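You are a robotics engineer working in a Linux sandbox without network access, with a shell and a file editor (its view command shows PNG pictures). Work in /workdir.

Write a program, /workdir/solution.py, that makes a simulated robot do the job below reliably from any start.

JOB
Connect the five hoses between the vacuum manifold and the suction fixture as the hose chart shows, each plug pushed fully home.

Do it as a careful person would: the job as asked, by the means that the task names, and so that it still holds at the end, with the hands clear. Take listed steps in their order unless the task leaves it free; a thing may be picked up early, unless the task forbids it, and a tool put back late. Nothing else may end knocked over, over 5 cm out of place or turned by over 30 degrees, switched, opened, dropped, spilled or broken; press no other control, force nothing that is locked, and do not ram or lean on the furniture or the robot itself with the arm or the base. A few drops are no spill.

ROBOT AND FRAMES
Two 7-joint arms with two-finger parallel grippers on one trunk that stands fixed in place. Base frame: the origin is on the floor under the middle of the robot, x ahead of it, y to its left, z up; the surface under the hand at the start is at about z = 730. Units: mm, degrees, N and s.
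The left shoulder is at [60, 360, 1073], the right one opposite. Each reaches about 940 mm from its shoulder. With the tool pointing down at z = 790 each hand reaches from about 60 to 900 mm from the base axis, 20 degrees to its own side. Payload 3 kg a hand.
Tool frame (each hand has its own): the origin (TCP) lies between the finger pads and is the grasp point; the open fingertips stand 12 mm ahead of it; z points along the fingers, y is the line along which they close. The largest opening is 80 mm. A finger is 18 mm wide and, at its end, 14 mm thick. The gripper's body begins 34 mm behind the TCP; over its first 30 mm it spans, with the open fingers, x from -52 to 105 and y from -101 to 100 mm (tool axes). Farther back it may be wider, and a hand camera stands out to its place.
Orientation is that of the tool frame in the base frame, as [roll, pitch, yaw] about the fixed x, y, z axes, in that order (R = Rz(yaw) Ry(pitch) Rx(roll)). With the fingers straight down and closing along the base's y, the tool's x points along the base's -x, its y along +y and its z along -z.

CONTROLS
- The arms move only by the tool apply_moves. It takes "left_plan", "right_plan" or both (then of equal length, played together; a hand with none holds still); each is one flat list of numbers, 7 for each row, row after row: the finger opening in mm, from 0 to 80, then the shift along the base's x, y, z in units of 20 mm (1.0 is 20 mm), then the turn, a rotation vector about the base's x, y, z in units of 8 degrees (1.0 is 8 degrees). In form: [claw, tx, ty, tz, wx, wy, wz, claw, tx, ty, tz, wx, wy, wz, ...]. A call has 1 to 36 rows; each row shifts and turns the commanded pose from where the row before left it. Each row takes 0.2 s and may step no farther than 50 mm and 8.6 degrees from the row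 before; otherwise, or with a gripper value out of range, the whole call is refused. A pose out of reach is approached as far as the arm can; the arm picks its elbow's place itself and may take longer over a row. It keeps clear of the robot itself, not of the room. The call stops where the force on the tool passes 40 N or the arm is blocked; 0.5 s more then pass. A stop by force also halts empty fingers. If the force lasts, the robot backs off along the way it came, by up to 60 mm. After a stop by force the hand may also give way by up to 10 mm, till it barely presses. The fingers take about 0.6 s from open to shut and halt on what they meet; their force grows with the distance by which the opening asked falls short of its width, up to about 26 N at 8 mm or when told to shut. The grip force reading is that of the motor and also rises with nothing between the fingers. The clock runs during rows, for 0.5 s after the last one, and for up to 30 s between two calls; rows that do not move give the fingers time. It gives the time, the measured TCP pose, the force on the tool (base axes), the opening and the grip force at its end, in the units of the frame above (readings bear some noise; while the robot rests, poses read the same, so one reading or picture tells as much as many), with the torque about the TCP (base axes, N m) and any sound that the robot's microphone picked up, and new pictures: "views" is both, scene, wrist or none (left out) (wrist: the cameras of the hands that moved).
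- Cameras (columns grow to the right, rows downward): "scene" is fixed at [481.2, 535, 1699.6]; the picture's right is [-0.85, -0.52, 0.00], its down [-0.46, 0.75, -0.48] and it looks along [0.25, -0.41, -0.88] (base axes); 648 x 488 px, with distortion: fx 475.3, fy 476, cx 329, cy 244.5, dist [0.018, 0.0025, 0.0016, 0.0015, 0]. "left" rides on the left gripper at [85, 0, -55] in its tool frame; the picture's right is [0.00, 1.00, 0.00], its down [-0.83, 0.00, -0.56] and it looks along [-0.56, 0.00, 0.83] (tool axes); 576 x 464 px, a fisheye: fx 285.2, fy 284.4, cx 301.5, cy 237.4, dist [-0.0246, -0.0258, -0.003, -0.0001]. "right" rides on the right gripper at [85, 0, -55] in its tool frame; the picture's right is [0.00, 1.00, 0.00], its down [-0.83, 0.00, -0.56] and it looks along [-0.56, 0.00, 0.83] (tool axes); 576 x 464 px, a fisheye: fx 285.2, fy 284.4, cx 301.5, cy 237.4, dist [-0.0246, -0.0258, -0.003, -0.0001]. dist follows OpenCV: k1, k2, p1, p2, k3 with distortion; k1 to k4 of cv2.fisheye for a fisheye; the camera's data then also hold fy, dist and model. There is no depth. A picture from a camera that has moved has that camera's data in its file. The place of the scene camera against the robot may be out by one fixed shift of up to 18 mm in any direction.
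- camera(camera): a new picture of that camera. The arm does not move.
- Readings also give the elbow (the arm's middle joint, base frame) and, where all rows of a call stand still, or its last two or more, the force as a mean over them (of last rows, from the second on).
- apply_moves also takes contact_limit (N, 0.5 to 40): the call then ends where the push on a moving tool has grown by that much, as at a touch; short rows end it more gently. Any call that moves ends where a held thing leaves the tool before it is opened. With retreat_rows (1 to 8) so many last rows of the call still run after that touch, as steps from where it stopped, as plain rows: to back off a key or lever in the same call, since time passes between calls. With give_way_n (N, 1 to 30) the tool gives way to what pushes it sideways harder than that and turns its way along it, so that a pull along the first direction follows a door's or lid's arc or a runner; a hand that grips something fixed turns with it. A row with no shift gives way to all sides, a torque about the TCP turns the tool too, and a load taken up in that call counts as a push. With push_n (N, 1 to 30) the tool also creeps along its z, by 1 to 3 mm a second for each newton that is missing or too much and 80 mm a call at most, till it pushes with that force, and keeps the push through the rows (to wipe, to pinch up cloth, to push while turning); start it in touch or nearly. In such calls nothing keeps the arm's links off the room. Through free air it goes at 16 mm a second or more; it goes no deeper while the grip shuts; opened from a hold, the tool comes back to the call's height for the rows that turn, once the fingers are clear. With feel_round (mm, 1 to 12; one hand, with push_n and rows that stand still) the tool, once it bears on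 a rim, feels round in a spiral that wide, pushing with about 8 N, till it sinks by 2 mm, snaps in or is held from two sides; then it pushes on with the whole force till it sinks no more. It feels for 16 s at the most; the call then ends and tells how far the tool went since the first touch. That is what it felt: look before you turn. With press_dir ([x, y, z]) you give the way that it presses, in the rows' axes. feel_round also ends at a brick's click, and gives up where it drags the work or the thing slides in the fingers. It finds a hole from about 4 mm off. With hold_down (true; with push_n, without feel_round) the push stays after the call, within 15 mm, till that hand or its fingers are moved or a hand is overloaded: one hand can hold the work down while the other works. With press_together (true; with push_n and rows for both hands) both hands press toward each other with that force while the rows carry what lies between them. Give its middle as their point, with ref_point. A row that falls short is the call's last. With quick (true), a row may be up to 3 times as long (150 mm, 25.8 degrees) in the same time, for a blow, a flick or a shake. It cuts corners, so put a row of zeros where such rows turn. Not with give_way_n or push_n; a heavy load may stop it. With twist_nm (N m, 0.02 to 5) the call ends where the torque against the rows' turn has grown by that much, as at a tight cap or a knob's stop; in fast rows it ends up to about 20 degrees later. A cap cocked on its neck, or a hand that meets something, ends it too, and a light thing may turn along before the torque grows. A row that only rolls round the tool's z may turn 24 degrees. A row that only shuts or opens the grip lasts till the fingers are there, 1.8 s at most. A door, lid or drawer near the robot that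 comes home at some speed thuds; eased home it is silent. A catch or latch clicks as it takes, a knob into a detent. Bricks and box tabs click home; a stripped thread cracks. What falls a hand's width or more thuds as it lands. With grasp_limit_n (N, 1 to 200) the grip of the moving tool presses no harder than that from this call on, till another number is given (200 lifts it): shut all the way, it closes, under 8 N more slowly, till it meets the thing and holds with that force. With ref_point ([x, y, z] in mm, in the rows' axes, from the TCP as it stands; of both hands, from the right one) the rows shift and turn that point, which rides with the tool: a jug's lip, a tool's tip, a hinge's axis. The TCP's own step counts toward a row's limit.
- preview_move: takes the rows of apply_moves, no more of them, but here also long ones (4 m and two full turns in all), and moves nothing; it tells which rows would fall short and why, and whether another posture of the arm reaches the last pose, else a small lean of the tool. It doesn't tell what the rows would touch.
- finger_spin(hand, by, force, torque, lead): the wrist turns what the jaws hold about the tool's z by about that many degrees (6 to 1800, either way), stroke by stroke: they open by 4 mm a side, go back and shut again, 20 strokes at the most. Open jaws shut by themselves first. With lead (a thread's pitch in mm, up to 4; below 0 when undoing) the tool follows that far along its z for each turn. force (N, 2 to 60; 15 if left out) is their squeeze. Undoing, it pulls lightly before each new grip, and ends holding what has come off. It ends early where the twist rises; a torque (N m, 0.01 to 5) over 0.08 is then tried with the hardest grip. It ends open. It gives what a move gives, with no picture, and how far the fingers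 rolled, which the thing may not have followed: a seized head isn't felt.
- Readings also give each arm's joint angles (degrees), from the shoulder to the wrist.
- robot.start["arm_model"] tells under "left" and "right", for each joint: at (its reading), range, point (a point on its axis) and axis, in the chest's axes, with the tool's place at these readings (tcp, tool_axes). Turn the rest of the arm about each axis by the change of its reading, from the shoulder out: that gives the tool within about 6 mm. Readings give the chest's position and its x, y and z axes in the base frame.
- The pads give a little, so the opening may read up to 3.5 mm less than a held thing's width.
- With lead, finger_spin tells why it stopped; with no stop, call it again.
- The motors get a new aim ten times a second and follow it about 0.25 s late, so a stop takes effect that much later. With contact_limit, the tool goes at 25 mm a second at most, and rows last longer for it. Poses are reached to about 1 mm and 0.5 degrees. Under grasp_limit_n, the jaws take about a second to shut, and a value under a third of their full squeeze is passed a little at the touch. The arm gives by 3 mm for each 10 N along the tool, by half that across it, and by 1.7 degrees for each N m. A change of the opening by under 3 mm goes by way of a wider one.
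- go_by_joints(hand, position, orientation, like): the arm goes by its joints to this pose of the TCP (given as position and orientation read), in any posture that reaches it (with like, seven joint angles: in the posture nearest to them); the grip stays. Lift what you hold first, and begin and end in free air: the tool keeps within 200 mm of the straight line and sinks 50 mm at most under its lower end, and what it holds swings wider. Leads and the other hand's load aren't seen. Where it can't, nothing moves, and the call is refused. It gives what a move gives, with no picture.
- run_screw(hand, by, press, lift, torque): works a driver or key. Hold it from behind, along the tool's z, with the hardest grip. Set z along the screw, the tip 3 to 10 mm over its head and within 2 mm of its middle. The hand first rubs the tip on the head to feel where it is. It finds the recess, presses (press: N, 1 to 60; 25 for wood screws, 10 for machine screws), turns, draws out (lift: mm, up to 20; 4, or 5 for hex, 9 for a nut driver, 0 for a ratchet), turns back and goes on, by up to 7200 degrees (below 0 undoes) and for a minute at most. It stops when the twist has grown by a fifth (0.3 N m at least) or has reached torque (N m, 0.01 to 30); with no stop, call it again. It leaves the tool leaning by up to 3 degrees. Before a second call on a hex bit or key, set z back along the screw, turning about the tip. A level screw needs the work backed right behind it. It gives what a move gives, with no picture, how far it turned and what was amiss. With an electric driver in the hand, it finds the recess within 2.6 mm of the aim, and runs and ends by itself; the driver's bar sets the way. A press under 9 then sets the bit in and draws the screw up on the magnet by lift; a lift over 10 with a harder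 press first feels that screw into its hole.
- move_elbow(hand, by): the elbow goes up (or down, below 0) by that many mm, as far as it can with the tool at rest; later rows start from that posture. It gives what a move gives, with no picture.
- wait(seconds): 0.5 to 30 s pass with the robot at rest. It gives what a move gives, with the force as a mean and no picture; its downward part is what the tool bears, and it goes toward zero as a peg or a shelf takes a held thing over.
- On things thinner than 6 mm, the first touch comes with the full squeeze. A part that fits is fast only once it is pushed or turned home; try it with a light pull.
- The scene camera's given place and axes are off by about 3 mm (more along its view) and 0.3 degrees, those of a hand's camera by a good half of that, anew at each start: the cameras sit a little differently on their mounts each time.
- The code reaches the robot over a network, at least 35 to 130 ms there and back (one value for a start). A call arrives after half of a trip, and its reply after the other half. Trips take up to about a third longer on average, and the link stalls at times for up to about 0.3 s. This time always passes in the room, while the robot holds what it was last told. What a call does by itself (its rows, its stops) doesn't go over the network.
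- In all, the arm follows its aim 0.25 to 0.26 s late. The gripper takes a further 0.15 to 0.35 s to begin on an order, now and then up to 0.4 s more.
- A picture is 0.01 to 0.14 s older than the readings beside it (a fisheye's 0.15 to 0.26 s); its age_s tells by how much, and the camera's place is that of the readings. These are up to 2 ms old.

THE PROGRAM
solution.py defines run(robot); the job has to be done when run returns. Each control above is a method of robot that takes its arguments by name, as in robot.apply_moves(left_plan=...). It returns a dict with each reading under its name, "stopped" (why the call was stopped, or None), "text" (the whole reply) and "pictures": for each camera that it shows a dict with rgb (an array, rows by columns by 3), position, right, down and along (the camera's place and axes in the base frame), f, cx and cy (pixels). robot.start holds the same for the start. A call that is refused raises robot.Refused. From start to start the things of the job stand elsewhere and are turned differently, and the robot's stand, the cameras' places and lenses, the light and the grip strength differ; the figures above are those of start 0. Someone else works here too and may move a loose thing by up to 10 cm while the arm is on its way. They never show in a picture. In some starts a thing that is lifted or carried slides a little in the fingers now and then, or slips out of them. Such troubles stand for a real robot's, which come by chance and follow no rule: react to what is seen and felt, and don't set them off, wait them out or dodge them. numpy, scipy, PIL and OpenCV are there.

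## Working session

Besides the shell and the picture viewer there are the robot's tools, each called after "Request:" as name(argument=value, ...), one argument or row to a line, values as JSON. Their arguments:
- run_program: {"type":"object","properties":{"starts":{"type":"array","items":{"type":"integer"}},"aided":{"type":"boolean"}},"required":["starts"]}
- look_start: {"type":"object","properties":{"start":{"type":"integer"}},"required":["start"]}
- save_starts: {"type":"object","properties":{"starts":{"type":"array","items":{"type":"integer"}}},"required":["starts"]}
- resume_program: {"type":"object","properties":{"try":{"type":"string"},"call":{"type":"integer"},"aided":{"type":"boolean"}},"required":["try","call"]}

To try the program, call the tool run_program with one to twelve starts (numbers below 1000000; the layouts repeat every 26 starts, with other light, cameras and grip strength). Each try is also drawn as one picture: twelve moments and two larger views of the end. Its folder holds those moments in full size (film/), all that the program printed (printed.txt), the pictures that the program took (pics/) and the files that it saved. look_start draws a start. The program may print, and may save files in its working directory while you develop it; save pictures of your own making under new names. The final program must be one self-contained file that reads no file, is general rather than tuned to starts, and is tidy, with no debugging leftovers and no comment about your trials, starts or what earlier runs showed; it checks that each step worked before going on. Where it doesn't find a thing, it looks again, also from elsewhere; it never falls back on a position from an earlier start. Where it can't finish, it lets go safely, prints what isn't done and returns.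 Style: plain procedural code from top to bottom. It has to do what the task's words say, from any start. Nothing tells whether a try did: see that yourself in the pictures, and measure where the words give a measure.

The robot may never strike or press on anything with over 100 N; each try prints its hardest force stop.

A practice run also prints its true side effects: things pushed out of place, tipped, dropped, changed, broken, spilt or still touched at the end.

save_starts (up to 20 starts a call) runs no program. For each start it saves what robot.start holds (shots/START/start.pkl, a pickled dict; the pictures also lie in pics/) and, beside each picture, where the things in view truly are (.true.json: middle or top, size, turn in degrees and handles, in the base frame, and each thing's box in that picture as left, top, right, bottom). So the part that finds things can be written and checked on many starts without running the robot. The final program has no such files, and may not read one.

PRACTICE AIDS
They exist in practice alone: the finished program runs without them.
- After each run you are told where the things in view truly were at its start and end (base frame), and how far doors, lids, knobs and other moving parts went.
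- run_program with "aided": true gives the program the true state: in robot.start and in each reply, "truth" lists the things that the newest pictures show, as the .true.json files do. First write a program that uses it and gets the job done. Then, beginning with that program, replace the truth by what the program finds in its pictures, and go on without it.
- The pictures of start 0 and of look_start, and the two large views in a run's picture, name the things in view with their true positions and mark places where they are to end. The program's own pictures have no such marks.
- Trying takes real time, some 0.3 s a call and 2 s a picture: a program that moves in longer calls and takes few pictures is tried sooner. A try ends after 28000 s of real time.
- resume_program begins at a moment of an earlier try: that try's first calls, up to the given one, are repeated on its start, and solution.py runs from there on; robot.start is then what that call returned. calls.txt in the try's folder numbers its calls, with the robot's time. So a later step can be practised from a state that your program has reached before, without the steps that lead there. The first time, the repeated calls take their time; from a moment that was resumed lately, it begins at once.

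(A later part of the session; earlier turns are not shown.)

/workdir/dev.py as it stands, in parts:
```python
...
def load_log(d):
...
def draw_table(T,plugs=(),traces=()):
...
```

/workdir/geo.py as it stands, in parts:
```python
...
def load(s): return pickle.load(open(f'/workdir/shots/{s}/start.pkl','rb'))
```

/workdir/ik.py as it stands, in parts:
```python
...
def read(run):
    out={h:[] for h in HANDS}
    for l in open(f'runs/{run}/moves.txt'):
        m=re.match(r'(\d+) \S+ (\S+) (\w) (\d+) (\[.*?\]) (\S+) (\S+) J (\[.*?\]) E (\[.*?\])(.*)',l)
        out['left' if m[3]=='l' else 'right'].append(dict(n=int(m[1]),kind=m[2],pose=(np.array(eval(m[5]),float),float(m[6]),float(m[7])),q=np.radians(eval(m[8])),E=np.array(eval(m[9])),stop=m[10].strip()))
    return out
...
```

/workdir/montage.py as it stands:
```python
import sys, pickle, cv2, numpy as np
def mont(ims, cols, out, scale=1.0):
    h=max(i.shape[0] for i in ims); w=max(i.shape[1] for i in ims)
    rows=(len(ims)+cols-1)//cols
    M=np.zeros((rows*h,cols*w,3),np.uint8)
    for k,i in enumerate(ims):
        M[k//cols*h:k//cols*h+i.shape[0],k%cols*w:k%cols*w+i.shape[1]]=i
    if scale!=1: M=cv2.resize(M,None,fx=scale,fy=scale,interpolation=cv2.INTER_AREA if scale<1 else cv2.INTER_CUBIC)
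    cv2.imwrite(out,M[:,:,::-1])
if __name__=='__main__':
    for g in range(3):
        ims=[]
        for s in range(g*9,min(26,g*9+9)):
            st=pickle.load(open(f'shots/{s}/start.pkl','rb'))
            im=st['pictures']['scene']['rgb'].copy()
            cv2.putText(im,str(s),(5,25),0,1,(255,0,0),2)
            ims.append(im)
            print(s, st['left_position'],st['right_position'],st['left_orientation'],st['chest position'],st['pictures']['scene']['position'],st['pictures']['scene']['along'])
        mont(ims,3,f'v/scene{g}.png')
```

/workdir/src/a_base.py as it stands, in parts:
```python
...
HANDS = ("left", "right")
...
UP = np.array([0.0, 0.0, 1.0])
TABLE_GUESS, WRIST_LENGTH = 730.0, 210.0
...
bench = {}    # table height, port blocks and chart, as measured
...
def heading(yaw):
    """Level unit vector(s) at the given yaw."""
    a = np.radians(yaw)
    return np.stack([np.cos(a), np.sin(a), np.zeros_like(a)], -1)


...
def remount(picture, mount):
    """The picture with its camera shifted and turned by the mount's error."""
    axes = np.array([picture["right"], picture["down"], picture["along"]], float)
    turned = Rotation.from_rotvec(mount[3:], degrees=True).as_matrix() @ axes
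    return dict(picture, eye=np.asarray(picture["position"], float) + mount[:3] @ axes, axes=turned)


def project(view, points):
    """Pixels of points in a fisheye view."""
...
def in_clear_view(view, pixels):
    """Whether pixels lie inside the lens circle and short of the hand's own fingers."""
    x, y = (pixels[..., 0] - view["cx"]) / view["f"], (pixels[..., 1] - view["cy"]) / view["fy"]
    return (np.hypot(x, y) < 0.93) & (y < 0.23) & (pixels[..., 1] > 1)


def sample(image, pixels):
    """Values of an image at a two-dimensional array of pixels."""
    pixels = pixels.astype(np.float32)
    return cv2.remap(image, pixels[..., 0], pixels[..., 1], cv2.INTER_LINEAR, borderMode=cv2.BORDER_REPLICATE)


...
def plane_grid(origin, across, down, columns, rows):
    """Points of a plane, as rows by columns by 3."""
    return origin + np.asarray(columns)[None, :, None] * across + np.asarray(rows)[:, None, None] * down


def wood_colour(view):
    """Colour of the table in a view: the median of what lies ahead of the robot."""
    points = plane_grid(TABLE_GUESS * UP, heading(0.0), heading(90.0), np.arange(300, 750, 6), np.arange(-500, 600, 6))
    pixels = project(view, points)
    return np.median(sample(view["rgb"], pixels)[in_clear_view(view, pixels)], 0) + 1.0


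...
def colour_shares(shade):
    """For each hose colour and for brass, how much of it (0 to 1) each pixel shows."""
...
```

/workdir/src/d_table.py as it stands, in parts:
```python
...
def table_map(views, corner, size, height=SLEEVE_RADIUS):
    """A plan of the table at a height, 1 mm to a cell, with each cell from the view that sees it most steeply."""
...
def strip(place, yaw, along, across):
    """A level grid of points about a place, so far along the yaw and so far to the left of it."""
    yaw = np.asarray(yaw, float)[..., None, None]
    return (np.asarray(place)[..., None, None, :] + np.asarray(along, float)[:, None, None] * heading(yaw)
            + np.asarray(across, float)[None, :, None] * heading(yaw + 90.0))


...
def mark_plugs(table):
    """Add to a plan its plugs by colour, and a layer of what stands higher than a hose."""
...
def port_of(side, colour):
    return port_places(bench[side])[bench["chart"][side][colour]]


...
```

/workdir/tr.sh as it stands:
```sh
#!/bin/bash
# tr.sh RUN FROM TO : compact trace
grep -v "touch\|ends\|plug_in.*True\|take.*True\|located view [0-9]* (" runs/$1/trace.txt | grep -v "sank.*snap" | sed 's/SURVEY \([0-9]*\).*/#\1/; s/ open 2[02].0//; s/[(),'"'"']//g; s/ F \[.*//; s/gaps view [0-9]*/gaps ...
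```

```bash
cd /workdir && ./tr.sh 022_start10 1 30 330; ./tr.sh 022_start8 1 30 330
```

```text
#1 plans b/b:493 shift lb L len 0 [18 339 16] -90 to [186 460] -82
#2 plans b/y:33 lift lb L len 0 [189 462 16] -81 to [276 282] -84 lift rb R len 0 [128 -65 16] 94 to [221 -245] 96
#3 plans w/y:582 shift rw R len 270 [66 -55 12] -54 to [311 3] -54
#4 plans w/y:11 lift lw L len 40 open 28.0 [238 183 12] 22 to [300 153] 108 lift rw R len 40 [138 -141 12] -6 to [176 -231] -72 take left False tilt 0.0 h 12.5 None
#5 plans w/y:327 shift rw R len 70 [166 -130 12] -24 to [154 -310] -84
#6 connect blue [left left 95 right right -82] gaps lb:-0.5 rb:-0.5
#7 plans w/y:-21 lift lw L len 0 [204 149 19] -84 to [288 145] -78 lift rw R len 0 [161 -380 16] -89 to [177 -375] -78 take left False tilt 0.0 h 19.0 None gaps lb:-0.25 rb:-0.5
#8 plans w/y:82 shift lw R len 0 [202 149 19] 95 to [274 173] 103 take right False tilt 0.0 h 19.0 None NOSWING left [29 185 180] [90 0] it found no way there; nothing moved gaps lb:-0.5 rb:-0.5
#9 connect yellow [left left 84 right right -90] regrip True [213 -188] -79 shut 14.9 at [214.7 -182.9 14.7] gaps ly:0.0 lb:-0.25 ry:0.25 rb:-0.25
#10 plans w/w:216 shift lw R len 290 open 38.0 [180 -139 12] 87 to [367 -211] 87 gaps ly:-0.25 lb:-0.5 ry:0.25 rb:-0.25
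#11 connect white [left left 61 right right -79] regrip True [325 68] 67 shut 14.7 at [325.7 63.5 14.8] gaps ly:-0.25 lb:-0.25 lw:-0.25 ry:0.0 rb:-0.5 rw:-0.75
#12 connect red [left left 72 right right -96] regrip False [324 -189] -78 None NOPICK right red gaps ly:-0.25 lb:-0.5 lw:-0.5 ry:0.0 rb:-0.5 rw:-0.75
#13 connect red [left left 74 right right -92] regrip False [354 -187] -73 None NOPICK right red gaps ly:-0.25 lb:-0.75 lw:-0.5 ry:0.25 rb:-0.25 rw:-0.5
#14 connect red [left left 68 right right -89] regrip False [381 -185] -72 None NOPICK right red gaps ly:-0.25 lb:-0.5 lw:-0.25 ry:0.0 rb:-0.5 rw:-0.75
#15 plans r/r:70 lift lr L len 0 [210 303 16] 63 to [224 307] 84 lift rr R len 0 [392 -189 19] 82 to [279 -214] 84 gaps ly:-0.25 lb:-0.5 lw:-0.25 ry:0.0 rb:-0.5 rw:-0.75
#16 connect red [left left 83 right right -97] regrip False [247 -217] -92 None NOPICK right red gaps ly:-0.25 lb:-0.25 lw:-0.25 ry:0.0 rb:-0.5 rw:-0.75
#17 connect red [left left 82 right right -90] regrip True [220 -216] -87 shut 14.7 at [220.2 -211.2 14.4] . right [23.8 -110.1 47.6] nosnap [7.7 0.0 0.6] AGAIN right red 5.0 shut 14.9 at [23.8 -110.1 46.4] gaps lr:-1.0 ly:0.0 lb:-0.5 lw:-0.25 rr:-0.5 ry:0.25 rb:-0.25 rw:-0.5
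#18 plans g/g:-20 lift lg L len 0 [162 231 16] -86 to [242 203] -90 lift rg R len 0 [221 -264 16] 56 to [242 -317] 90 NOAIM gaps lr:-1.0 ly:-0.25 lb:-0.5 lw:-0.25 rr:-0.25 ry:0.25 rb:0.0 rw:-0.25
#19 plans g/g:247 shift rg R len 0 [222 -264 16] 56 to [246 -348] 82 gaps lr:-1.0 ly:-0.25 lb:-0.5 lw:-0.25 rr:-0.5 ry:0.25 rb:-0.25 rw:-0.5
#20 plans g/g:329 shift rg R len 0 [229 -322 16] 65 to [337 -442] 69 NOAIM gaps lr:-1.0 ly:-0.25 lb:-0.5 lw:-0.5 rr:-0.5 ry:0.0 rb:-0.5 rw:-0.75
#21 plans g/g:363 shift rg R len 40 [213 -285 12] 69 to [321 -405] 70 gaps lr:-0.75 ly:0.0 lb:-0.5 lw:-0.25 rr:-0.5 ry:0.0 rb:-0.25 rw:-0.5
#22 plans g/g:354 shift lg R len 210 [217 -147 12] 65 to [332 -75] 65 gaps lr:-1.0 ly:-0.25 lb:-0.75 lw:-0.5 rr:-0.75 ry:0.0 rb:-0.5 rw:-0.5
#23 plans g/g:49 shift lg L len 70 [232 16 12] 18 to [303 40] 82 gaps lr:-1.0 ly:0.0 lb:-0.5 lw:-0.5 rr:-0.5 ry:0.25 rb:-0.25 rw:-0.5
#24 plans g/g:31 lift lg L len 40 [297 77 12] 81 to [286 81] 90 lift rg R len 100 [376 -305 12] 84 to [286 -309] 90 gaps lr:-1.0 ly:-0.25 lb:-0.75 lw:-0.5 rr:-0.75 ry:-0.25 rb:-0.5 rw:-0.75
#25 connect green [left left 91 right right -90] gaps lr:-1.0 ly:-0.25 lg:-0.75 lb:-0.5 lw:-0.25 rr:-0.5 ry:0.25 rg:-0.75 rb:-0.25 rw:-0.5 END 796 1470.1 rss 347 

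#1 plans r/r:314 shift rr L len 120 open 38.0 [50 -20 12] -76 to [146 -20] -101 SHARED
#2 plans b/r:592 shift rb R len 190 open 28.0 [122 -152 12] -79 to [324 -281] -79 SHARED
#3 plans b/r:24 lift lb L len 0 [199 30 19] 53 to [372 81] 90 lift rb R len 0 [285 -467 16] -76 to [372 -439] -90 take left False tilt 0.0 h 19.0 None
#4 plans b/b:59 shift lb R len 0 [200 31 19] 55 to [152 67] 75 take right False tilt 0.0 h 19.0 None
#5 plans b/b:187 shift rb R len 0 [286 -468 16] -77 to [346 -456] -107
#6 connect blue [left left 60 right right -99] regrip True [160 43] 55 shut 14.6 at [166.5 34.3 15.6] gaps lb:-0.25 rb:-0.5
#7 plans y/r:49 lift ly L len 0 [183 174 19] 80 to [264 155] 84 lift ry R len 0 [340 -329 16] 80 to [319 -369] 84 gaps lb:-0.25 rb:-0.5
#8 plans r/w:19 lift lr L len 0 [149 318 16] 54 to [274 348] 84 lift rr R len 0 [193 -160 19] -62 to [328 -169] -96 gaps lb:-0.5 rb:-0.75
#9 connect white [left left 95 right right -84] gaps lb:-0.5 lw:-1.25 rb:-0.5 rw:-0.75
#10 connect yellow [left left 72 right right -94] regrip True [241 152] 68 shut 14.8 at [243.2 147.2 14.9] gaps ly:0.0 lb:-0.5 lw:-1.25 ry:-0.5 rb:-0.75 rw:-0.75
#11 connect red [left left 78 right right -87] gaps lr:-0.5 ly:0.25 lb:-0.5 rr:-0.75 ry:-0.25 rb:-0.5 rw:-0.75 LOST left white
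#12 plans w/w:497 shift lw L len 130 [530 -437 12] -90 to [314 -307] -90 NOSWING left [580 -457 180] [-90 0] it found no way there; nothing moved . left [540.1 -359.4 199.0] SHORT 121 gaps lr:-0.5 ly:0.25 lb:-0.5 lw:-1.25 rr:-0.75 ry:-0.25 rb:-0.5 rw:-0.75 NEW left white
#13 connect green [left left 100 right right -75] gaps lr:-0.5 ly:0.25 lg:-0.25 lb:-0.25 lw:-1.0 rr:-0.5 ry:0.0 rg:-0.75 rb:-0.5 rw:-0.5 END 475 880.5 rss 352 
```

```bash
cd /workdir && sed -n '/SURVEY 12 /,/SURVEY 18 /p' runs/022_start10/trace.txt | grep -v gaps | cut -c1-170; sed -n '/SURVEY 7 /,/SURVEY 9 /p' runs/022_start10/trace.txt | grep -v gaps | cut -c1-170; sed -n '/SURVEY 3 /,/SURVEY 5 /p;/SURVEY 11 /,/SURVEY 13 /p' runs/022_start8/trace.txt | cut -c1-170; cat sv.py
```

```text
SURVEY 12 view 75 n 2 call,t (368, None)
  ends lr(209,327) rr^(288,-194) lg(249,228) rg(294,-300) r<g g<r
 connect red [('left', 'left', 72), ('right', 'right', -96)]
   located view 77 ([287.8, -195.1, 9.3], 'moved', [-0.1, -0.8], 2)
   take right True tilt 0.0 h 19.0 ('shut', 14.5, 'at', [286.7, -194.7, 19.5])
     . right [324.4, -189.8, 19.7] touch F [0, 0, -1] o 14.5
     . right [324.7, -184.0, 19.6] touch F [-1, 0, 2] o 19.2
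   regrip False [324, -189] -78 None
   NOPICK ('right', 'red')
SURVEY 13 view 81 n 2 call,t (396, None)
  ends lr(211,323) rr^(323,-192) lg(250,225) rg(297,-297) r<g g<r
 connect red [('left', 'left', 74), ('right', 'right', -92)]
   located view 83 ([323.9, -192.9, 9.3], 'moved', [-0.5, -0.6], 2)
   take right True tilt 0.0 h 19.0 ('shut', 14.8, 'at', [325.4, -193.6, 18.5])
     . right [354.9, -185.3, 20.2] touch F [0, 0, 0] o 14.8
     . right [354.3, -181.3, 19.4] touch F [0, 0, 2] o 19.7
   regrip False [354, -187] -73 None
   NOPICK ('right', 'red')
SURVEY 14 view 87 n 2 call,t (424, None)
  ends lr(209,313) rr^(357,-190) lg^(256,221) rg(318,-291) r<g g<r
 connect red [('left', 'left', 68), ('right', 'right', -89)]
   located view 89 ([357.4, -190.6, 7.9], 'moved', [-0.9, -0.5], -1)
   take right True tilt 0.0 h 19.0 ('shut', 14.5, 'at', [359.8, -190.2, 18.9])
     . right [381.3, -185.8, 19.0] touch F [0, -1, 0] o 14.5
     . right [382.7, -178.4, 19.7] touch F [1, 0, 2] o 19.3
   regrip False [381, -185] -72 None
   NOPICK ('right', 'red')
SURVEY 15 view 93 n 2 call,t (452, None)
  ends lr(210,303) rr-(392,-189) lg-(265,216) rg(338,-287) r<g g<r
 plans r/r:70
 lift lr L len 0 open 22.0 [210, 303, 16] 63 to [224, 307] 84 
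 lift rr R len 0 open 22.0 [392, -189, 19] 82 to [279, -214] 84 
   located view 95 ([210.4, 302.6, 8.9], 'moved', [-0.4, -0.0], -2)
   take left True tilt 0.0 h 16.5 ('shut', 14.8, 'at', [210.9, 304.1, 16.3])
   located view 97 ([396.0, -188.1, 8.0], 'moved', [-3.5, 0.8], 2)
   take right True tilt 0.0 h 16.5 ('shut', 14.6, 'at', [396.6, -187.6, 19.1])
     . right [277.8, -214.4, 22.8] touch F [-1, 0, 0] o 14.6
SURVEY 16 view 101 n 2 call,t (491, None)
  ends lr(222,309) rr^(276,-216) lg-(258,206) rg(326,-311) r<g g<r
 connect red [('left', 'left', 83), ('right', 'right', -97)]
   located view 103 ([277.1, -216.6, 9.9], 'moved', [-0.7, -0.3], 2)
   take right True tilt 0.0 h 19.0 ('shut', 14.4, 'at', [276.1, -216.6, 19.5])
     . right [245.7, -209.9, 19.6] touch F [1, 0, 2] o 19.4
   regrip False [247, -217] -92 None
   NOPICK ('right', 'red')
SURVEY 17 view 107 n 2 call,t (519, None)
  ends lr(221,313) rr^(249,-215) lg-(256,209) rg(312,-309) r<g g<r
 connect red [('left', 'left', 82), ('right', 'right', -90)]
   located view 109 ([249.5, -215.5, 9.6], 'moved', [-0.4, -0.4], -1)
   take right True tilt 0.0 h 19.0 ('shut', 14.7, 'at', [248.7, -216.4, 18.7])
   regrip True [220, -216] -87 ('shut', 14.7, 'at', [220.2, -211.2, 14.4])
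   located view 111 ([220.9, 312.6, 9.6], 'moved', [-0.1, -0.6], -2)
   take left True tilt 18.0 h 14.7 ('shut', 15.0, 'at', [221.8, 306.7, 14.1])
     . left [17.4, 244.6, 45.9] it sank and bears again, or is held from two sides [6.1, -0.1, 0.5] snap F [-2, -1, 0] o 15.0
   plug_in left red True
     . right [23.8, -110.1, 47.6] it sank and bears again, or is held from two sides [7.7, 0.0, 0.6] F [-1, 0, 0] o 14.6
     . right [17.5, -110.1, 46.5] it sank and bears again, or is held from two sides [5.4, 0.0, 0.1] snap F [-1, 0, 2] o 14.9
   AGAIN right red 5.0 ('shut', 14.9, 'at', [23.8, -110.1, 46.4])
   plug_in right red True
SURVEY 18 view 115 n 2 call,t (575, None)
SURVEY 7 view 41 n 2 call,t (187, None)
  ends lr(207,337) rr-(277,-185) ly(140,335) ry^(117,-194) lg^(227,230) rg(297,-290) lw^(204,149) rw(161,-380) r<g g<r
 plans w/y:-21
 lift lw L len 0 open 22.0 [204, 149, 19] -84 to [288, 145] -78 
 lift rw R len 0 open 22.0 [161, -380, 16] -89 to [177, -375] -78 
   located view 43 ([205.4, 150.6, 10.1], 'moved', [-1.0, 1.3], 0)
     . left [205.0, 151.0, 22.6] touch F [0, 0, 2] o 22.0
   take left False tilt 0.0 h 19.0 None
SURVEY 8 view 47 n 2 call,t (208, None)
  ends lr(207,336) rr-(277,-185) ly(140,334) ry^(116,-194) lg^(233,229) rg(293,-291) lw-(202,149) rw(160,-380) r<g g<r
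 plans w/y:82
 shift lw R len 0 open 22.0 [202, 149, 19] 95 to [274, 173] 103 
   located view 49 ([202.5, 152.5, 10.4], 'moved', [-0.9, 3.2], 0)
     . right [203.3, 153.2, 23.0] touch F [0, -1, 2] o 21.9
   take right False tilt 0.0 h 19.0 None
   NOSWING left [29, 185, 180] [90, 0] it found no way there; nothing moved
SURVEY 9 view 53 n 2 call,t (231, None)
SURVEY 3 view 19 n 2 call,t (70, 129.1)
  ends lr(79,341) rr^(192,-157) ly^(179,172) ry^(334,-327) lg(342,282) rg(246,-240) lb^(199,30) rb(285,-467) lw(237,264) rw(195,-266) r<yb y<r g<yb w<yb
 plans b/r:24
 lift lb L len 0 open 22.0 [199, 30, 19] 53 to [372, 81] 90 
 lift rb R len 0 open 22.0 [285, -467, 16] -76 to [372, -439] -90 
   located view 21 ([198.2, 31.7, 10.1], 'moved', [0.6, 2.2], -1)
     . left [197.9, 30.7, 23.0] touch F [0, 0, 4] o 22.4
   take left False tilt 0.0 h 19.0 None
SURVEY 4 view 23 n 2 call,t (88, 160.2)
  ends lr(80,341) rr^(194,-157) ly(181,174) ry^(336,-327) lg(342,282) rg(246,-240) lb-(200,31) rb(285,-468) lw(237,264) rw(195,-266) r<yb y<r g<yb w<yb
 plans b/b:59
 shift lb R len 0 open 22.0 [200, 31, 19] 55 to [152, 67] 75 
   located view 25 ([199.2, 32.9, 9.0], 'moved', [0.5, 2.1], 0)
     . right [200.0, 32.7, 23.1] touch F [-1, -1, 3] o 21.4
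   take right False tilt 0.0 h 19.0 None
SURVEY 5 view 27 n 2 call,t (106, 193.2)
SURVEY 11 view 71 n 2 call,t (363, None)
  ends lr(247,356) rr(301,-170) lg(342,282) rg(246,-240) g<r
 connect red [('left', 'left', 78), ('right', 'right', -87)]
   located view 73 ([247.1, 356.2, 8.7], 'moved', [-0.2, -0.0], 0)
   take left True tilt 18.0 h 14.7 ('shut', 14.9, 'at', [249.2, 349.8, 14.1])
   located view 75 ([300.7, -170.1, 8.7], 'moved', [-0.2, -0.3], -2)
   take right True tilt 18.0 h 14.7 ('shut', 14.7, 'at', [301.7, -165.3, 14.2])
     . left [20.1, 245.0, 46.6] it sank and bears again, or is held from two sides [6.3, 0.0, 0.0] snap F [-1, 0, 0] o 14.9
   plug_in left red True
     . right [18.2, -109.6, 46.7] it sank and bears again, or is held from two sides [6.1, 0.3, 0.4] snap F [-1, 1, -1] o 14.7
   plug_in right red True
  gaps view 77 lr:-0.5 ly:0.25 lb:-0.5 rr:-0.75 ry:-0.25 rb:-0.5 rw:-0.75 LOST left white
SURVEY 12 view 79 n 4 call,t (408, None)
  ends lg(342,282) rg(246,-240) lw?(530,-567) 
 plans w/w:497
 shift lw L len 130 open 20.0 [530, -437, 12] -90 to [314, -307] -90 
   NOSWING left [580, -457, 180] [-90, 0] it found no way there; nothing moved
     . left [540.1, -359.4, 199.0] SHORT 121 F [1, -1, 0] o 19.8
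  gaps view 83 lr:-0.5 ly:0.25 lb:-0.5 lw:-1.25 rr:-0.75 ry:-0.25 rb:-0.5 rw:-0.75 NEW left white
SURVEY 13 view 85 n 2 call,t (427, None)
# sv.py RUN:1,2,3 RUN:all ... [mm/px] : ortho colour pictures of surveys, with the step that followed
exec(open('dev.py').read())
import re
sc=float(sys.argv[-1]) if ':' not in sys.argv[-1] else 2.8
ims=[]
for a in [a for a in sys.argv[1:] if ':' in a]:
    r,w=a.split(':'); d='runs/'+r; V=load_log(d); t=open(d+'/trace.txt').read()
    S={int(m[1]):(int(m[2]),m[3]) for m in re.finditer(r'SURVEY (\d+) view (\d+)(.*?)(?=SURVEY|\Z)',t,re.S)}
    which=sorted(S) if w=='all' else [n for p in w.split(',') for n in range(int(p.split('-')[0]),int(p.split('-')[-1])+1)]
    for n in which:
        im=ortho(V[S[n][0]:S[n][0]+2],sc,f"{r.split('start')[1]}#{n}"); P=lambda d_,s_:opx(bench_point(float(d_),float(s_),8),sc)
        for m in re.finditer(r'([lr])(\w)([?^-]?)\((-?\d+),(-?\d+)\)',S[n][1]):
            if m[3]: cv2.circle(im,P(m[4],m[5]),9,{'?':(255,0,255),'-':(255,0,0),'^':(255,140,0)}[m[3]],1)
        for m in re.finditer(r'(?:shift|lift) .*?\[(-?\d+), (-?\d+), \d+\] \S+ to \[(-?\d+), (-?\d+)\]',S[n][1]): cv2.arrowedLine(im,P(m[1],m[2]),P(m[3],m[4]),(0,0,0),1,tipLength=0.15)
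        m=re.search(r'connect (\w+)',S[n][1])
        if m: cv2.putText(im,m[1],(90,im.shape[0]-8),0,0.6,(0,0,0),1)
        ims.append(im)
mont(ims,max(1,int(1700//ims[0].shape[1])),'v/a.png')
```

```bash
cd /workdir && python3 sv.py 022_start10:7,12,13,14,16,17,18,20,22 2.0
```

```text
(no output)
```

View /workdir/v/a.png

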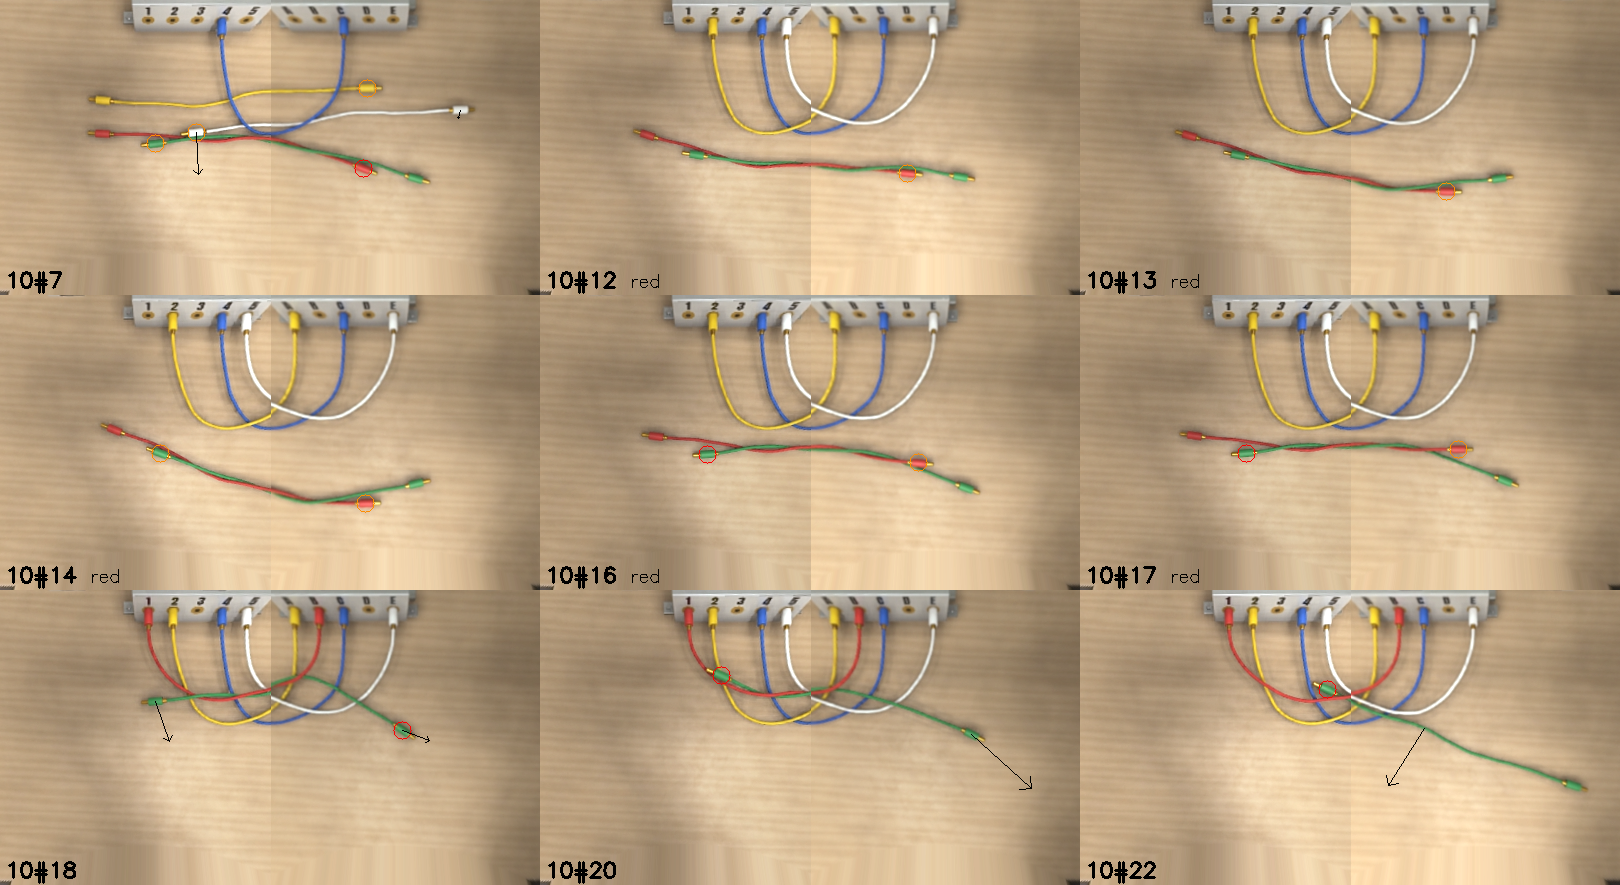

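```bash
cd /workdir && cat > t9.py <<'E'
exec(open('dev.py').read())
V=load_log('runs/022_start8')
ims=[]
for n in (77,83):
    v=V[n]; port=port_of('left','white')
    pts=plane_grid(port+[30,80,0],heading(-90.),heading(180.),np.arange(0,160,0.4),np.arange(0,130,0.4))
    ims.append(sample(v['rgb'],project(v,pts)))
    side,colour='left','white'; view=v
    port, yaw = port_of(side, colour), bench[side]["yaw"]
    distances = np.arange(14.0, 52.0, 0.25)
    shade = sample(view["tints"], project(view, strip(port, yaw + 180.0, distances, np.arange(-14.0, 14.1, 0.25))))
    around = sample(view["tints"], project(view, strip(port, yaw + 180.0, np.arange(10, 90, 2), np.arange(-35, 36, 2))))
    shares = colour_shares(shade - np.median(around, (0, 1)))
    sight = (port - view["eye"]) / (view["eye"] - port)[2]
    widths = 0.25 * np.maximum(shares[colour], shares["brass"]).sum(1) / np.hypot(1, sight @ heading(yaw + 90.0))
    print(np.round(widths[::4],1), np.median(around,(0,1)),(widths>12).sum())
    ims.append(cv2.resize((np.dstack([shares['white'],shares['brass'],shares['blue']])*255).astype(np.uint8),(ims[-1].shape[1],ims[-1].shape[0])))
T=mark_plugs(table_map(V[79:83],bench["origin"][:2]-[530.0,600.0],(730,1300)))
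ims2=[cv2.resize(draw_table(T),(800,450)),cv2.resize(V[82]['rgb'],(560,450))]
a=np.hstack(ims); b=np.hstack(ims2); b=np.pad(b,((0,0),(0,a.shape[1]-b.shape[1]),(0,0)))
cv2.imwrite('v/a.png',np.vstack([a,b])[...,::-1])
E
python3 t9.py
```

```text
[11.6 11.6 11.6 11.6 11.5 11.4 11.3 11.4 11.3 11.3 11.3 11.4 11.5 10.7
  4.9  4.7  7.3  7.2  7.   6.8  6.6  5.9  0.2  3.2  4.1  4.1  4.2  4.2
  4.1  4.1  4.1  4.   4.   4.1  4.1  4.1  4.1  4. ] [-0.02125728  0.03290617  0.10746911] 0
[12.6 12.6 12.7 12.7 12.8 12.8 12.7 12.7 12.6 12.6 12.6 12.6 12.5 11.7
  5.4  4.6  7.8  7.7  7.6  7.4  7.2  6.1  0.7  3.7  4.8  4.8  4.8  4.9
  4.8  4.8  4.7  4.6  4.6  4.6  4.7  4.8  4.8  4.9] [-0.00596851  0.03080717  0.02486066] 52
```

View /workdir/v/a.png

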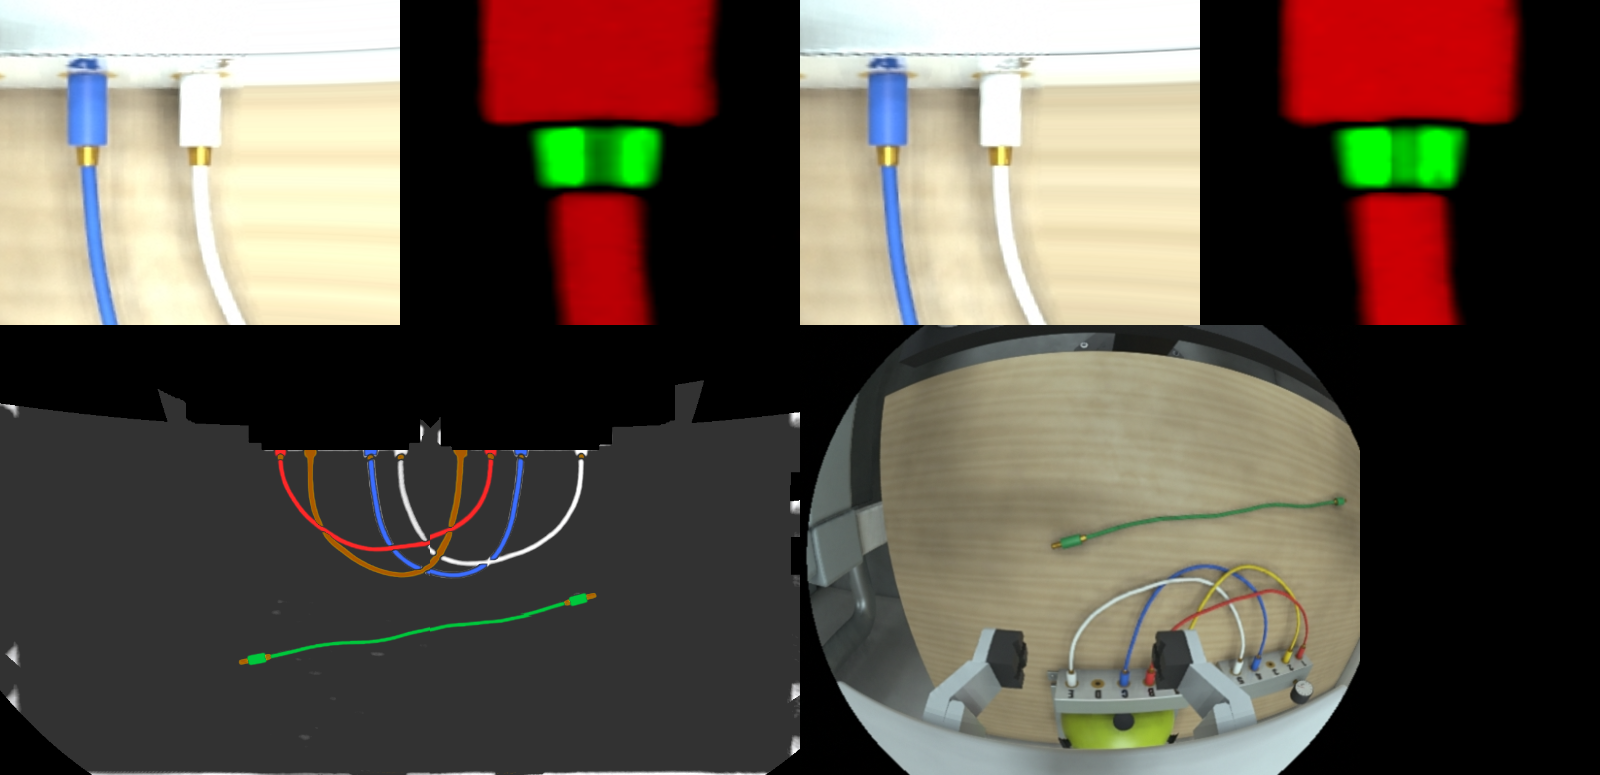

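Request:
save_starts(
  starts=[900,901,902,903,904,905,906,907,908,909,910,911,912,913,914,915,916,917,918,919],
)

```text
shots/900: start.pkl, pics/000_scene.true.json, pics/000_right.true.json, pics/000_left.true.json
shots/901: start.pkl, pics/000_scene.true.json, pics/000_right.true.json, pics/000_left.true.json
shots/902: start.pkl, pics/000_scene.true.json, pics/000_right.true.json, pics/000_left.true.json
shots/903: start.pkl, pics/000_scene.true.json, pics/000_right.true.json, pics/000_left.true.json
shots/904: start.pkl, pics/000_scene.true.json, pics/000_right.true.json, pics/000_left.true.json
shots/905: start.pkl, pics/000_scene.true.json, pics/000_right.true.json, pics/000_left.true.json
shots/906: start.pkl, pics/000_scene.true.json, pics/000_right.true.json, pics/000_left.true.json
shots/907: start.pkl, pics/000_scene.true.json, pics/000_right.true.json, pics/000_left.true.json
shots/908: start.pkl, pics/000_scene.true.json, pics/000_right.true.json, pics/000_left.true.json
shots/909: start.pkl, pics/000_scene.true.json, pics/000_right.true.json, pics/000_left.true.json
shots/910: start.pkl, pics/000_scene.true.json, pics/000_right.true.json, pics/000_left.true.json
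shots/911: start.pkl, pics/000_scene.true.json, pics/000_right.true.json, pics/000_left.true.json
shots/912: start.pkl, pics/000_scene.true.json, pics/000_right.true.json, pics/000_left.true.json
shots/913: start.pkl, pics/000_scene.true.json, pics/000_right.true.json, pics/000_left.true.json
shots/914: start.pkl, pics/000_scene.true.json, pics/000_right.true.json, pics/000_left.true.json
shots/915: start.pkl, pics/000_scene.true.json, pics/000_right.true.json, pics/000_left.true.json
shots/916: start.pkl, pics/000_scene.true.json, pics/000_right.true.json, pics/000_left.true.json
shots/917: start.pkl, pics/000_scene.true.json, pics/000_right.true.json, pics/000_left.true.json
shots/918: start.pkl, pics/000_scene.true.json, pics/000_right.true.json, pics/000_left.true.json
shots/919: start.pkl, pics/000_scene.true.json, pics/000_right.true.json, pics/000_left.true.json
```

```bash
cd /workdir; ls shots | wc -l; ls shots/900 shots/900/pics; df -h /workdir | tail -1; du -sh runs
```

```text
46
shots/900:
pics
start.pkl

shots/900/pics:
000_left.json
000_left.png
000_left.true.json
000_right.json
000_right.png
000_right.true.json
000_scene.json
000_scene.png
000_scene.true.json
/dev/vda        252G  5.2G   77G   7% /
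3.6G	runs
```

Request:
save_starts(
  starts=[920,921,922,923,924,925,926,927,928,929,930,931,932,933,934,935,936,937,938,939],
)

```text
shots/920: start.pkl, pics/000_scene.true.json, pics/000_right.true.json, pics/000_left.true.json
shots/921: start.pkl, pics/000_scene.true.json, pics/000_right.true.json, pics/000_left.true.json
shots/922: start.pkl, pics/000_scene.true.json, pics/000_right.true.json, pics/000_left.true.json
shots/923: start.pkl, pics/000_scene.true.json, pics/000_right.true.json, pics/000_left.true.json
shots/924: start.pkl, pics/000_scene.true.json, pics/000_right.true.json, pics/000_left.true.json
shots/925: start.pkl, pics/000_scene.true.json, pics/000_right.true.json, pics/000_left.true.json
shots/926: start.pkl, pics/000_scene.true.json, pics/000_right.true.json, pics/000_left.true.json
shots/927: start.pkl, pics/000_scene.true.json, pics/000_right.true.json, pics/000_left.true.json
shots/928: start.pkl, pics/000_scene.true.json, pics/000_right.true.json, pics/000_left.true.json
shots/929: start.pkl, pics/000_scene.true.json, pics/000_right.true.json, pics/000_left.true.json
shots/930: start.pkl, pics/000_scene.true.json, pics/000_right.true.json, pics/000_left.true.json
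shots/931: start.pkl, pics/000_scene.true.json, pics/000_right.true.json, pics/000_left.true.json
shots/932: start.pkl, pics/000_scene.true.json, pics/000_right.true.json, pics/000_left.true.json
shots/933: start.pkl, pics/000_scene.true.json, pics/000_right.true.json, pics/000_left.true.json
shots/934: start.pkl, pics/000_scene.true.json, pics/000_right.true.json, pics/000_left.true.json
shots/935: start.pkl, pics/000_scene.true.json, pics/000_right.true.json, pics/000_left.true.json
shots/936: start.pkl, pics/000_scene.true.json, pics/000_right.true.json, pics/000_left.true.json
shots/937: start.pkl, pics/000_scene.true.json, pics/000_right.true.json, pics/000_left.true.json
shots/938: start.pkl, pics/000_scene.true.json, pics/000_right.true.json, pics/000_left.true.json
shots/939: start.pkl, pics/000_scene.true.json, pics/000_right.true.json, pics/000_left.true.json
```

Request:
save_starts(
  starts=[940,941,942,943,944,945,946,947,948,949,950,951,952,953,954,955,956,957,958,959],
)

```text
shots/940: start.pkl, pics/000_scene.true.json, pics/000_right.true.json, pics/000_left.true.json
shots/941: start.pkl, pics/000_scene.true.json, pics/000_right.true.json, pics/000_left.true.json
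shots/942: start.pkl, pics/000_scene.true.json, pics/000_right.true.json, pics/000_left.true.json
shots/943: start.pkl, pics/000_scene.true.json, pics/000_right.true.json, pics/000_left.true.json
shots/944: start.pkl, pics/000_scene.true.json, pics/000_right.true.json, pics/000_left.true.json
shots/945: start.pkl, pics/000_scene.true.json, pics/000_right.true.json, pics/000_left.true.json
shots/946: start.pkl, pics/000_scene.true.json, pics/000_right.true.json, pics/000_left.true.json
shots/947: start.pkl, pics/000_scene.true.json, pics/000_right.true.json, pics/000_left.true.json
shots/948: start.pkl, pics/000_scene.true.json, pics/000_right.true.json, pics/000_left.true.json
shots/949: start.pkl, pics/000_scene.true.json, pics/000_right.true.json, pics/000_left.true.json
shots/950: start.pkl, pics/000_scene.true.json, pics/000_right.true.json, pics/000_left.true.json
shots/951: start.pkl, pics/000_scene.true.json, pics/000_right.true.json, pics/000_left.true.json
shots/952: start.pkl, pics/000_scene.true.json, pics/000_right.true.json, pics/000_left.true.json
shots/953: start.pkl, pics/000_scene.true.json, pics/000_right.true.json, pics/000_left.true.json
shots/954: start.pkl, pics/000_scene.true.json, pics/000_right.true.json, pics/000_left.true.json
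shots/955: start.pkl, pics/000_scene.true.json, pics/000_right.true.json, pics/000_left.true.json
shots/956: start.pkl, pics/000_scene.true.json, pics/000_right.true.json, pics/000_left.true.json
shots/957: start.pkl, pics/000_scene.true.json, pics/000_right.true.json, pics/000_left.true.json
shots/958: start.pkl, pics/000_scene.true.json, pics/000_right.true.json, pics/000_left.true.json
shots/959: start.pkl, pics/000_scene.true.json, pics/000_right.true.json, pics/000_left.true.json
```

```bash
cd /workdir && cat > t10.py <<'E'
exec(open('dev.py').read())
import os
R=[]
for s in sorted(map(int,os.listdir('shots'))):
    st=pickle.load(open(f'shots/{s}/start.pkl','rb'))
    for h in HANDS:
        v=remount(st['pictures'][h],np.zeros(6)); w=wood_colour(v)
        points = plane_grid(TABLE_GUESS * UP, heading(0.0), heading(90.0), np.arange(350, 700, 6), np.arange(-400, 500, 6)); px=project(v,points); c=sample(v['rgb'],px)[in_clear_view(v,px)]
        R.append((s,h[0],*w.round(),*np.percentile(c,95,axis=0).round(),(c[:,0]>=252).mean().round(2)))
R.sort(key=lambda r:r[3])
for r in R[:5]+R[-14:]: print(*r)
print(len(R),[ (i,r[:2]) for i,r in enumerate(R) if r[0]==8])
E
python3 t10.py
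```

```text
912 r 128.0 110.0 84.0 148.0 129.0 101.0 0.0
902 l 125.0 112.0 89.0 143.0 133.0 107.0 0.0
20 l 135.0 116.0 89.0 160.0 137.0 106.0 0.0
918 l 140.0 119.0 92.0 163.0 141.0 108.0 0.0
932 r 141.0 122.0 91.0 170.0 151.0 112.0 0.0
937 l 196.0 174.0 135.0 219.0 201.0 160.0 0.0
901 r 194.0 175.0 137.0 219.0 206.0 166.0 0.0
925 r 188.0 175.0 140.0 214.0 204.0 168.0 0.0
942 l 204.0 176.0 133.0 223.0 200.0 153.0 0.0
937 r 199.0 178.0 140.0 221.0 206.0 168.0 0.0
949 r 197.0 180.0 144.0 228.0 216.0 176.0 0.0
945 r 212.0 181.0 139.0 255.0 245.0 185.0 0.34
17 l 205.0 182.0 141.0 231.0 211.0 164.0 0.0
950 r 213.0 187.0 141.0 239.0 219.0 167.0 0.0
936 r 210.0 192.0 151.0 233.0 222.0 179.0 0.0
911 r 220.0 193.0 153.0 242.0 220.0 179.0 0.01
917 l 240.0 203.0 155.0 255.0 235.0 181.0 0.39
21 l 238.0 205.0 160.0 255.0 239.0 189.0 0.31
8 l 236.0 222.0 180.0 255.0 255.0 220.0 0.37
172 [(34, (8, 'r')), (171, (8, 'l'))]
```

```bash
cd /workdir && cat > el.py <<'E'
import glob,re,pickle,sys,numpy as np
for d in sorted(sum((glob.glob(f'runs/{a}_start*') for a in sys.argv[1:]),[])):
    try: b=pickle.load(open(d+'/log.pkl','rb'))[1]
    except Exception: continue
    oy=b['origin'][1]; R={'l':[],'r':[]}
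    for l in open(d+'/moves.txt'):
        m=re.match(r'(\d+) \S+ \S+ (\w) .* E \[(-?\d+), (-?\d+), (\d+)\]',l)
        R[m[2]].append(((675+oy-int(m[4])) if m[2]=='l' else int(m[4])-oy+600,int(m[1]),int(m[3]),int(m[5])))
    print(d[5:],'table %.1f'%(b['table']-730),min(R['l']),min(R['r']),'low',min(r[3] for r in R['l']+R['r']))
E
python3 el.py 022
```

```text
022_start1 table -1.2 (np.float64(297.52651397328304), 194, 303, 1289) (np.float64(170.47348602671696), 168, 17, 1394) low 1081
022_start10 table 0.4 (np.float64(335.2199627629069), 61, 276, 1299) (np.float64(111.78003723709315), 652, 34, 1395) low 1124
022_start11 table -1.1 (np.float64(298.7658155410751), 470, 144, 1387) (np.float64(184.23418445892491), 302, 182, 1373) low 1193
022_start14 table -0.1 (np.float64(276.31003009853237), 184, 258, 1314) (np.float64(184.68996990146763), 35, 145, 1384) low 1122
022_start4 table 0.3 (np.float64(287.19846170278026), 126, 331, 1247) (np.float64(224.8015382972198), 69, 144, 1389) low 1126
022_start5 table 0.5 (np.float64(307.92840227573424), 162, 181, 1375) (np.float64(223.07159772426576), 34, 144, 1386) low 1156
022_start8 table 0.4 (np.float64(342.90015665086867), 230, 244, 1340) (np.float64(115.09984334913139), 119, 257, 1324) low 1154
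022_start9 table 0.7 (np.float64(329.1727425887543), 166, 253, 1332) (np.float64(185.82725741124574), 34, 103, 1396) low 1170
```

```bash
cd /workdir && for s in 11 1 14 4; do ./tr.sh 022_start$s 1 30 300 | sed 's/gaps.*//'; done
```

```text
#1 plans y/y:462 shift ry L len 190 [48 8 12] -94 to [279 181] -94
#2 plans w/y:70 lift lw L len 0 [175 201 16] -89 to [218 202] -90 lift rw R len 0 [162 -330 16] -89 to [218 -330] -90
#3 plans b/y:608 shift rb R len 230 [118 -59 12] -79 to [305 -146] -79
#4 plans r/b:-8 lift lr L len 0 [121 296 19] 68 to [310 337] 84 lift rr R len 0 [334 -187 16] 76 to [365 -188] 84
#5 connect blue [left left 59 right right -44] regrip True [163 136] 55 shut 14.4 at [166.5 130.7 15.6] NOPICK right blue
#6 plans b/b:0 lift lb L len 0 [164 135 16] 54 to [159 111] 90 lift rb R len 120 open 38.0 [255 -247 12] -54 to [159 -282] -90 take right False tilt 0.0 h 12.5 None
#7 plans b/b:47 shift lb L len 0 [164 136 16] 54 to [152 280] 86
#8 connect blue [left left 78 right right -91] regrip True [173 -248] -88 shut 14.6 at [173.9 -243.4 15.7] 
#9 connect white [left left 89 right right -95] . left [217.0 191.7 15.7] 40N . right [176.1 -418.5 141.2] 40N take right False tilt 18.0 h 14.7 None NOPICK right white 
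#10 plans w/w:-24 shift lw L len 0 [218 196 16] 89 to [218 256] 90 
#11 connect white [left left 90 right right -90] 
#12 connect green [left left 89 right right -89] 
#13 plans y/r:70 shift ry L len 90 [226 13 12] -41 to [262 -23] -93 
#14 connect yellow [left left 79 right right -90] 
#15 connect red [left left 95 right right -93] . right [246.3 -267.0 140.3] 40N . right [245.5 -269.4 139.9] 40N take right False tilt 18.0 h 14.7 None NOPICK right red 
#16 plans r/r:-20 shift lr L len 0 [212 324 16] -84 to [212 396] -97 
#17 connect red [left left 91 right right -95] 

#1 plans y/b:31 lift ly L len 40 open 38.0 [110 170 12] 87 to [310 168] 96 lift ry R len 0 [120 -321 16] 89 to [259 -320] 96
#2 plans b/b:477 shift lb L len 160 open 38.0 [49 20 12] 75 to [179 -81] 75
#3 plans b/r:57 lift lb L len 0 [161 87 19] 81 to [376 183] 108 lift rb R len 0 [10 -395 16] -45 to [215 -311] -72 take left False tilt 0.0 h 19.0 None
#4 plans b/r:89 lift lb L len 90 [169 -3 12] -96 to [345 92] -72 lift rb R len 0 [10 -394 16] -45 to [215 -310] -72 . left [168.1 -2.0 13.4] 40N take left False tilt 0.0 h 12.5 shut 17.5 at [168.1 -2.0 13.4]
#5 plans b/r:269 shift rb R len 220 open 28.0 [147 -222 12] -79 to [392 -352] -79
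#6 plans b/r:55 lift lb L len 0 [253 -90 16] 38 to [361 32] 90 lift rb R len 120 [369 -447 12] -70 to [361 -350] -90
#7 connect red [left left 85 right right -101] 
#8 connect white [left left 94 right right -75] regrip True [137 -184] -77 shut 14.9 at [138.0 -180.6 16.1] . left [222.1 335.3 15.8] 40N 
#9 connect yellow [left left 93 right right -84] 
#10 connect green [left left 78 right right -97] 
#11 connect blue [left left 81 right right -88] 

#1 plans b/y:710 shift rb L len 200 [56 3 12] -90 to [344 -11] -90
#2 connect yellow [left left 92 right right -77] 
#3 plans b/w:361 shift lb L len 130 open 38.0 [226 144 12] 11 to [383 433] 11 
#4 connect white [left left 73 right right -85] 
#5 plans b/b:53 lift lb L len 40 [343 525 12] 51 to [341 400] 90 lift rb R len 0 [237 112 19] -39 to [341 -62] -90 
#6 connect red [left left 97 right right -90] regrip True [214 -169] -87 shut 15.2 at [214.9 -165.5 15.1] 
#7 connect green [left left 81 right right -93] 
#8 connect blue [left left 87 right right -81] . right [341.6 -54.7 141.9] 40N take right False tilt 18.0 h 14.7 None NOPICK right blue 
#9 plans b/b:26 lift lb L len 40 [340 432 12] 85 to [314 430] 96 lift rb R len 40 [341 -19 12] 84 to [267 -18] 96 
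#10 connect blue [left left 96 right right -85] 

#1 plans y/b:48 lift ly L len 0 [154 397 16] -85 to [151 292] -102 lift ry R len 40 [109 -92 12] -80 to [253 -188] -102
#2 plans b/b:350 shift rb L len 280 [75 -3 12] -84 to [277 -32] -84
#3 plans b/y:199 shift lb L len 0 [156 186 19] 48 to [84 414] 82
#4 connect blue [left left 80 right right -105] regrip True [146 -109] -99 shut 14.9 at [144.9 -104.2 14.1] 
#5 connect yellow [left left 76 right right -99] 
#6 plans r/w:15 lift lr L len 0 [318 322 16] -75 to [314 329] -96 lift rr R len 0 [185 -191 16] -65 to [369 -198] -96 
#7 connect white [left left 86 right right -100] . right [26.2 -244.9 46.3] nosnap [11.3 -0.2 -2.0] AGAIN right white 5.0 shut 14.5 at [23.3 -245.4 47.5] 
#8 connect green [left left 74 right right -60] regrip True [267 258] 70 shut 14.5 at [270.1 253.4 14.8] 
#9 connect red [left left 112 right right -105] . right [26.9 -110.1 49.1] nosnap [6.8 -0.1 3.5] AGAIN right red 5.0 shut 14.9 at [23.8 -110.6 45.5] 
```

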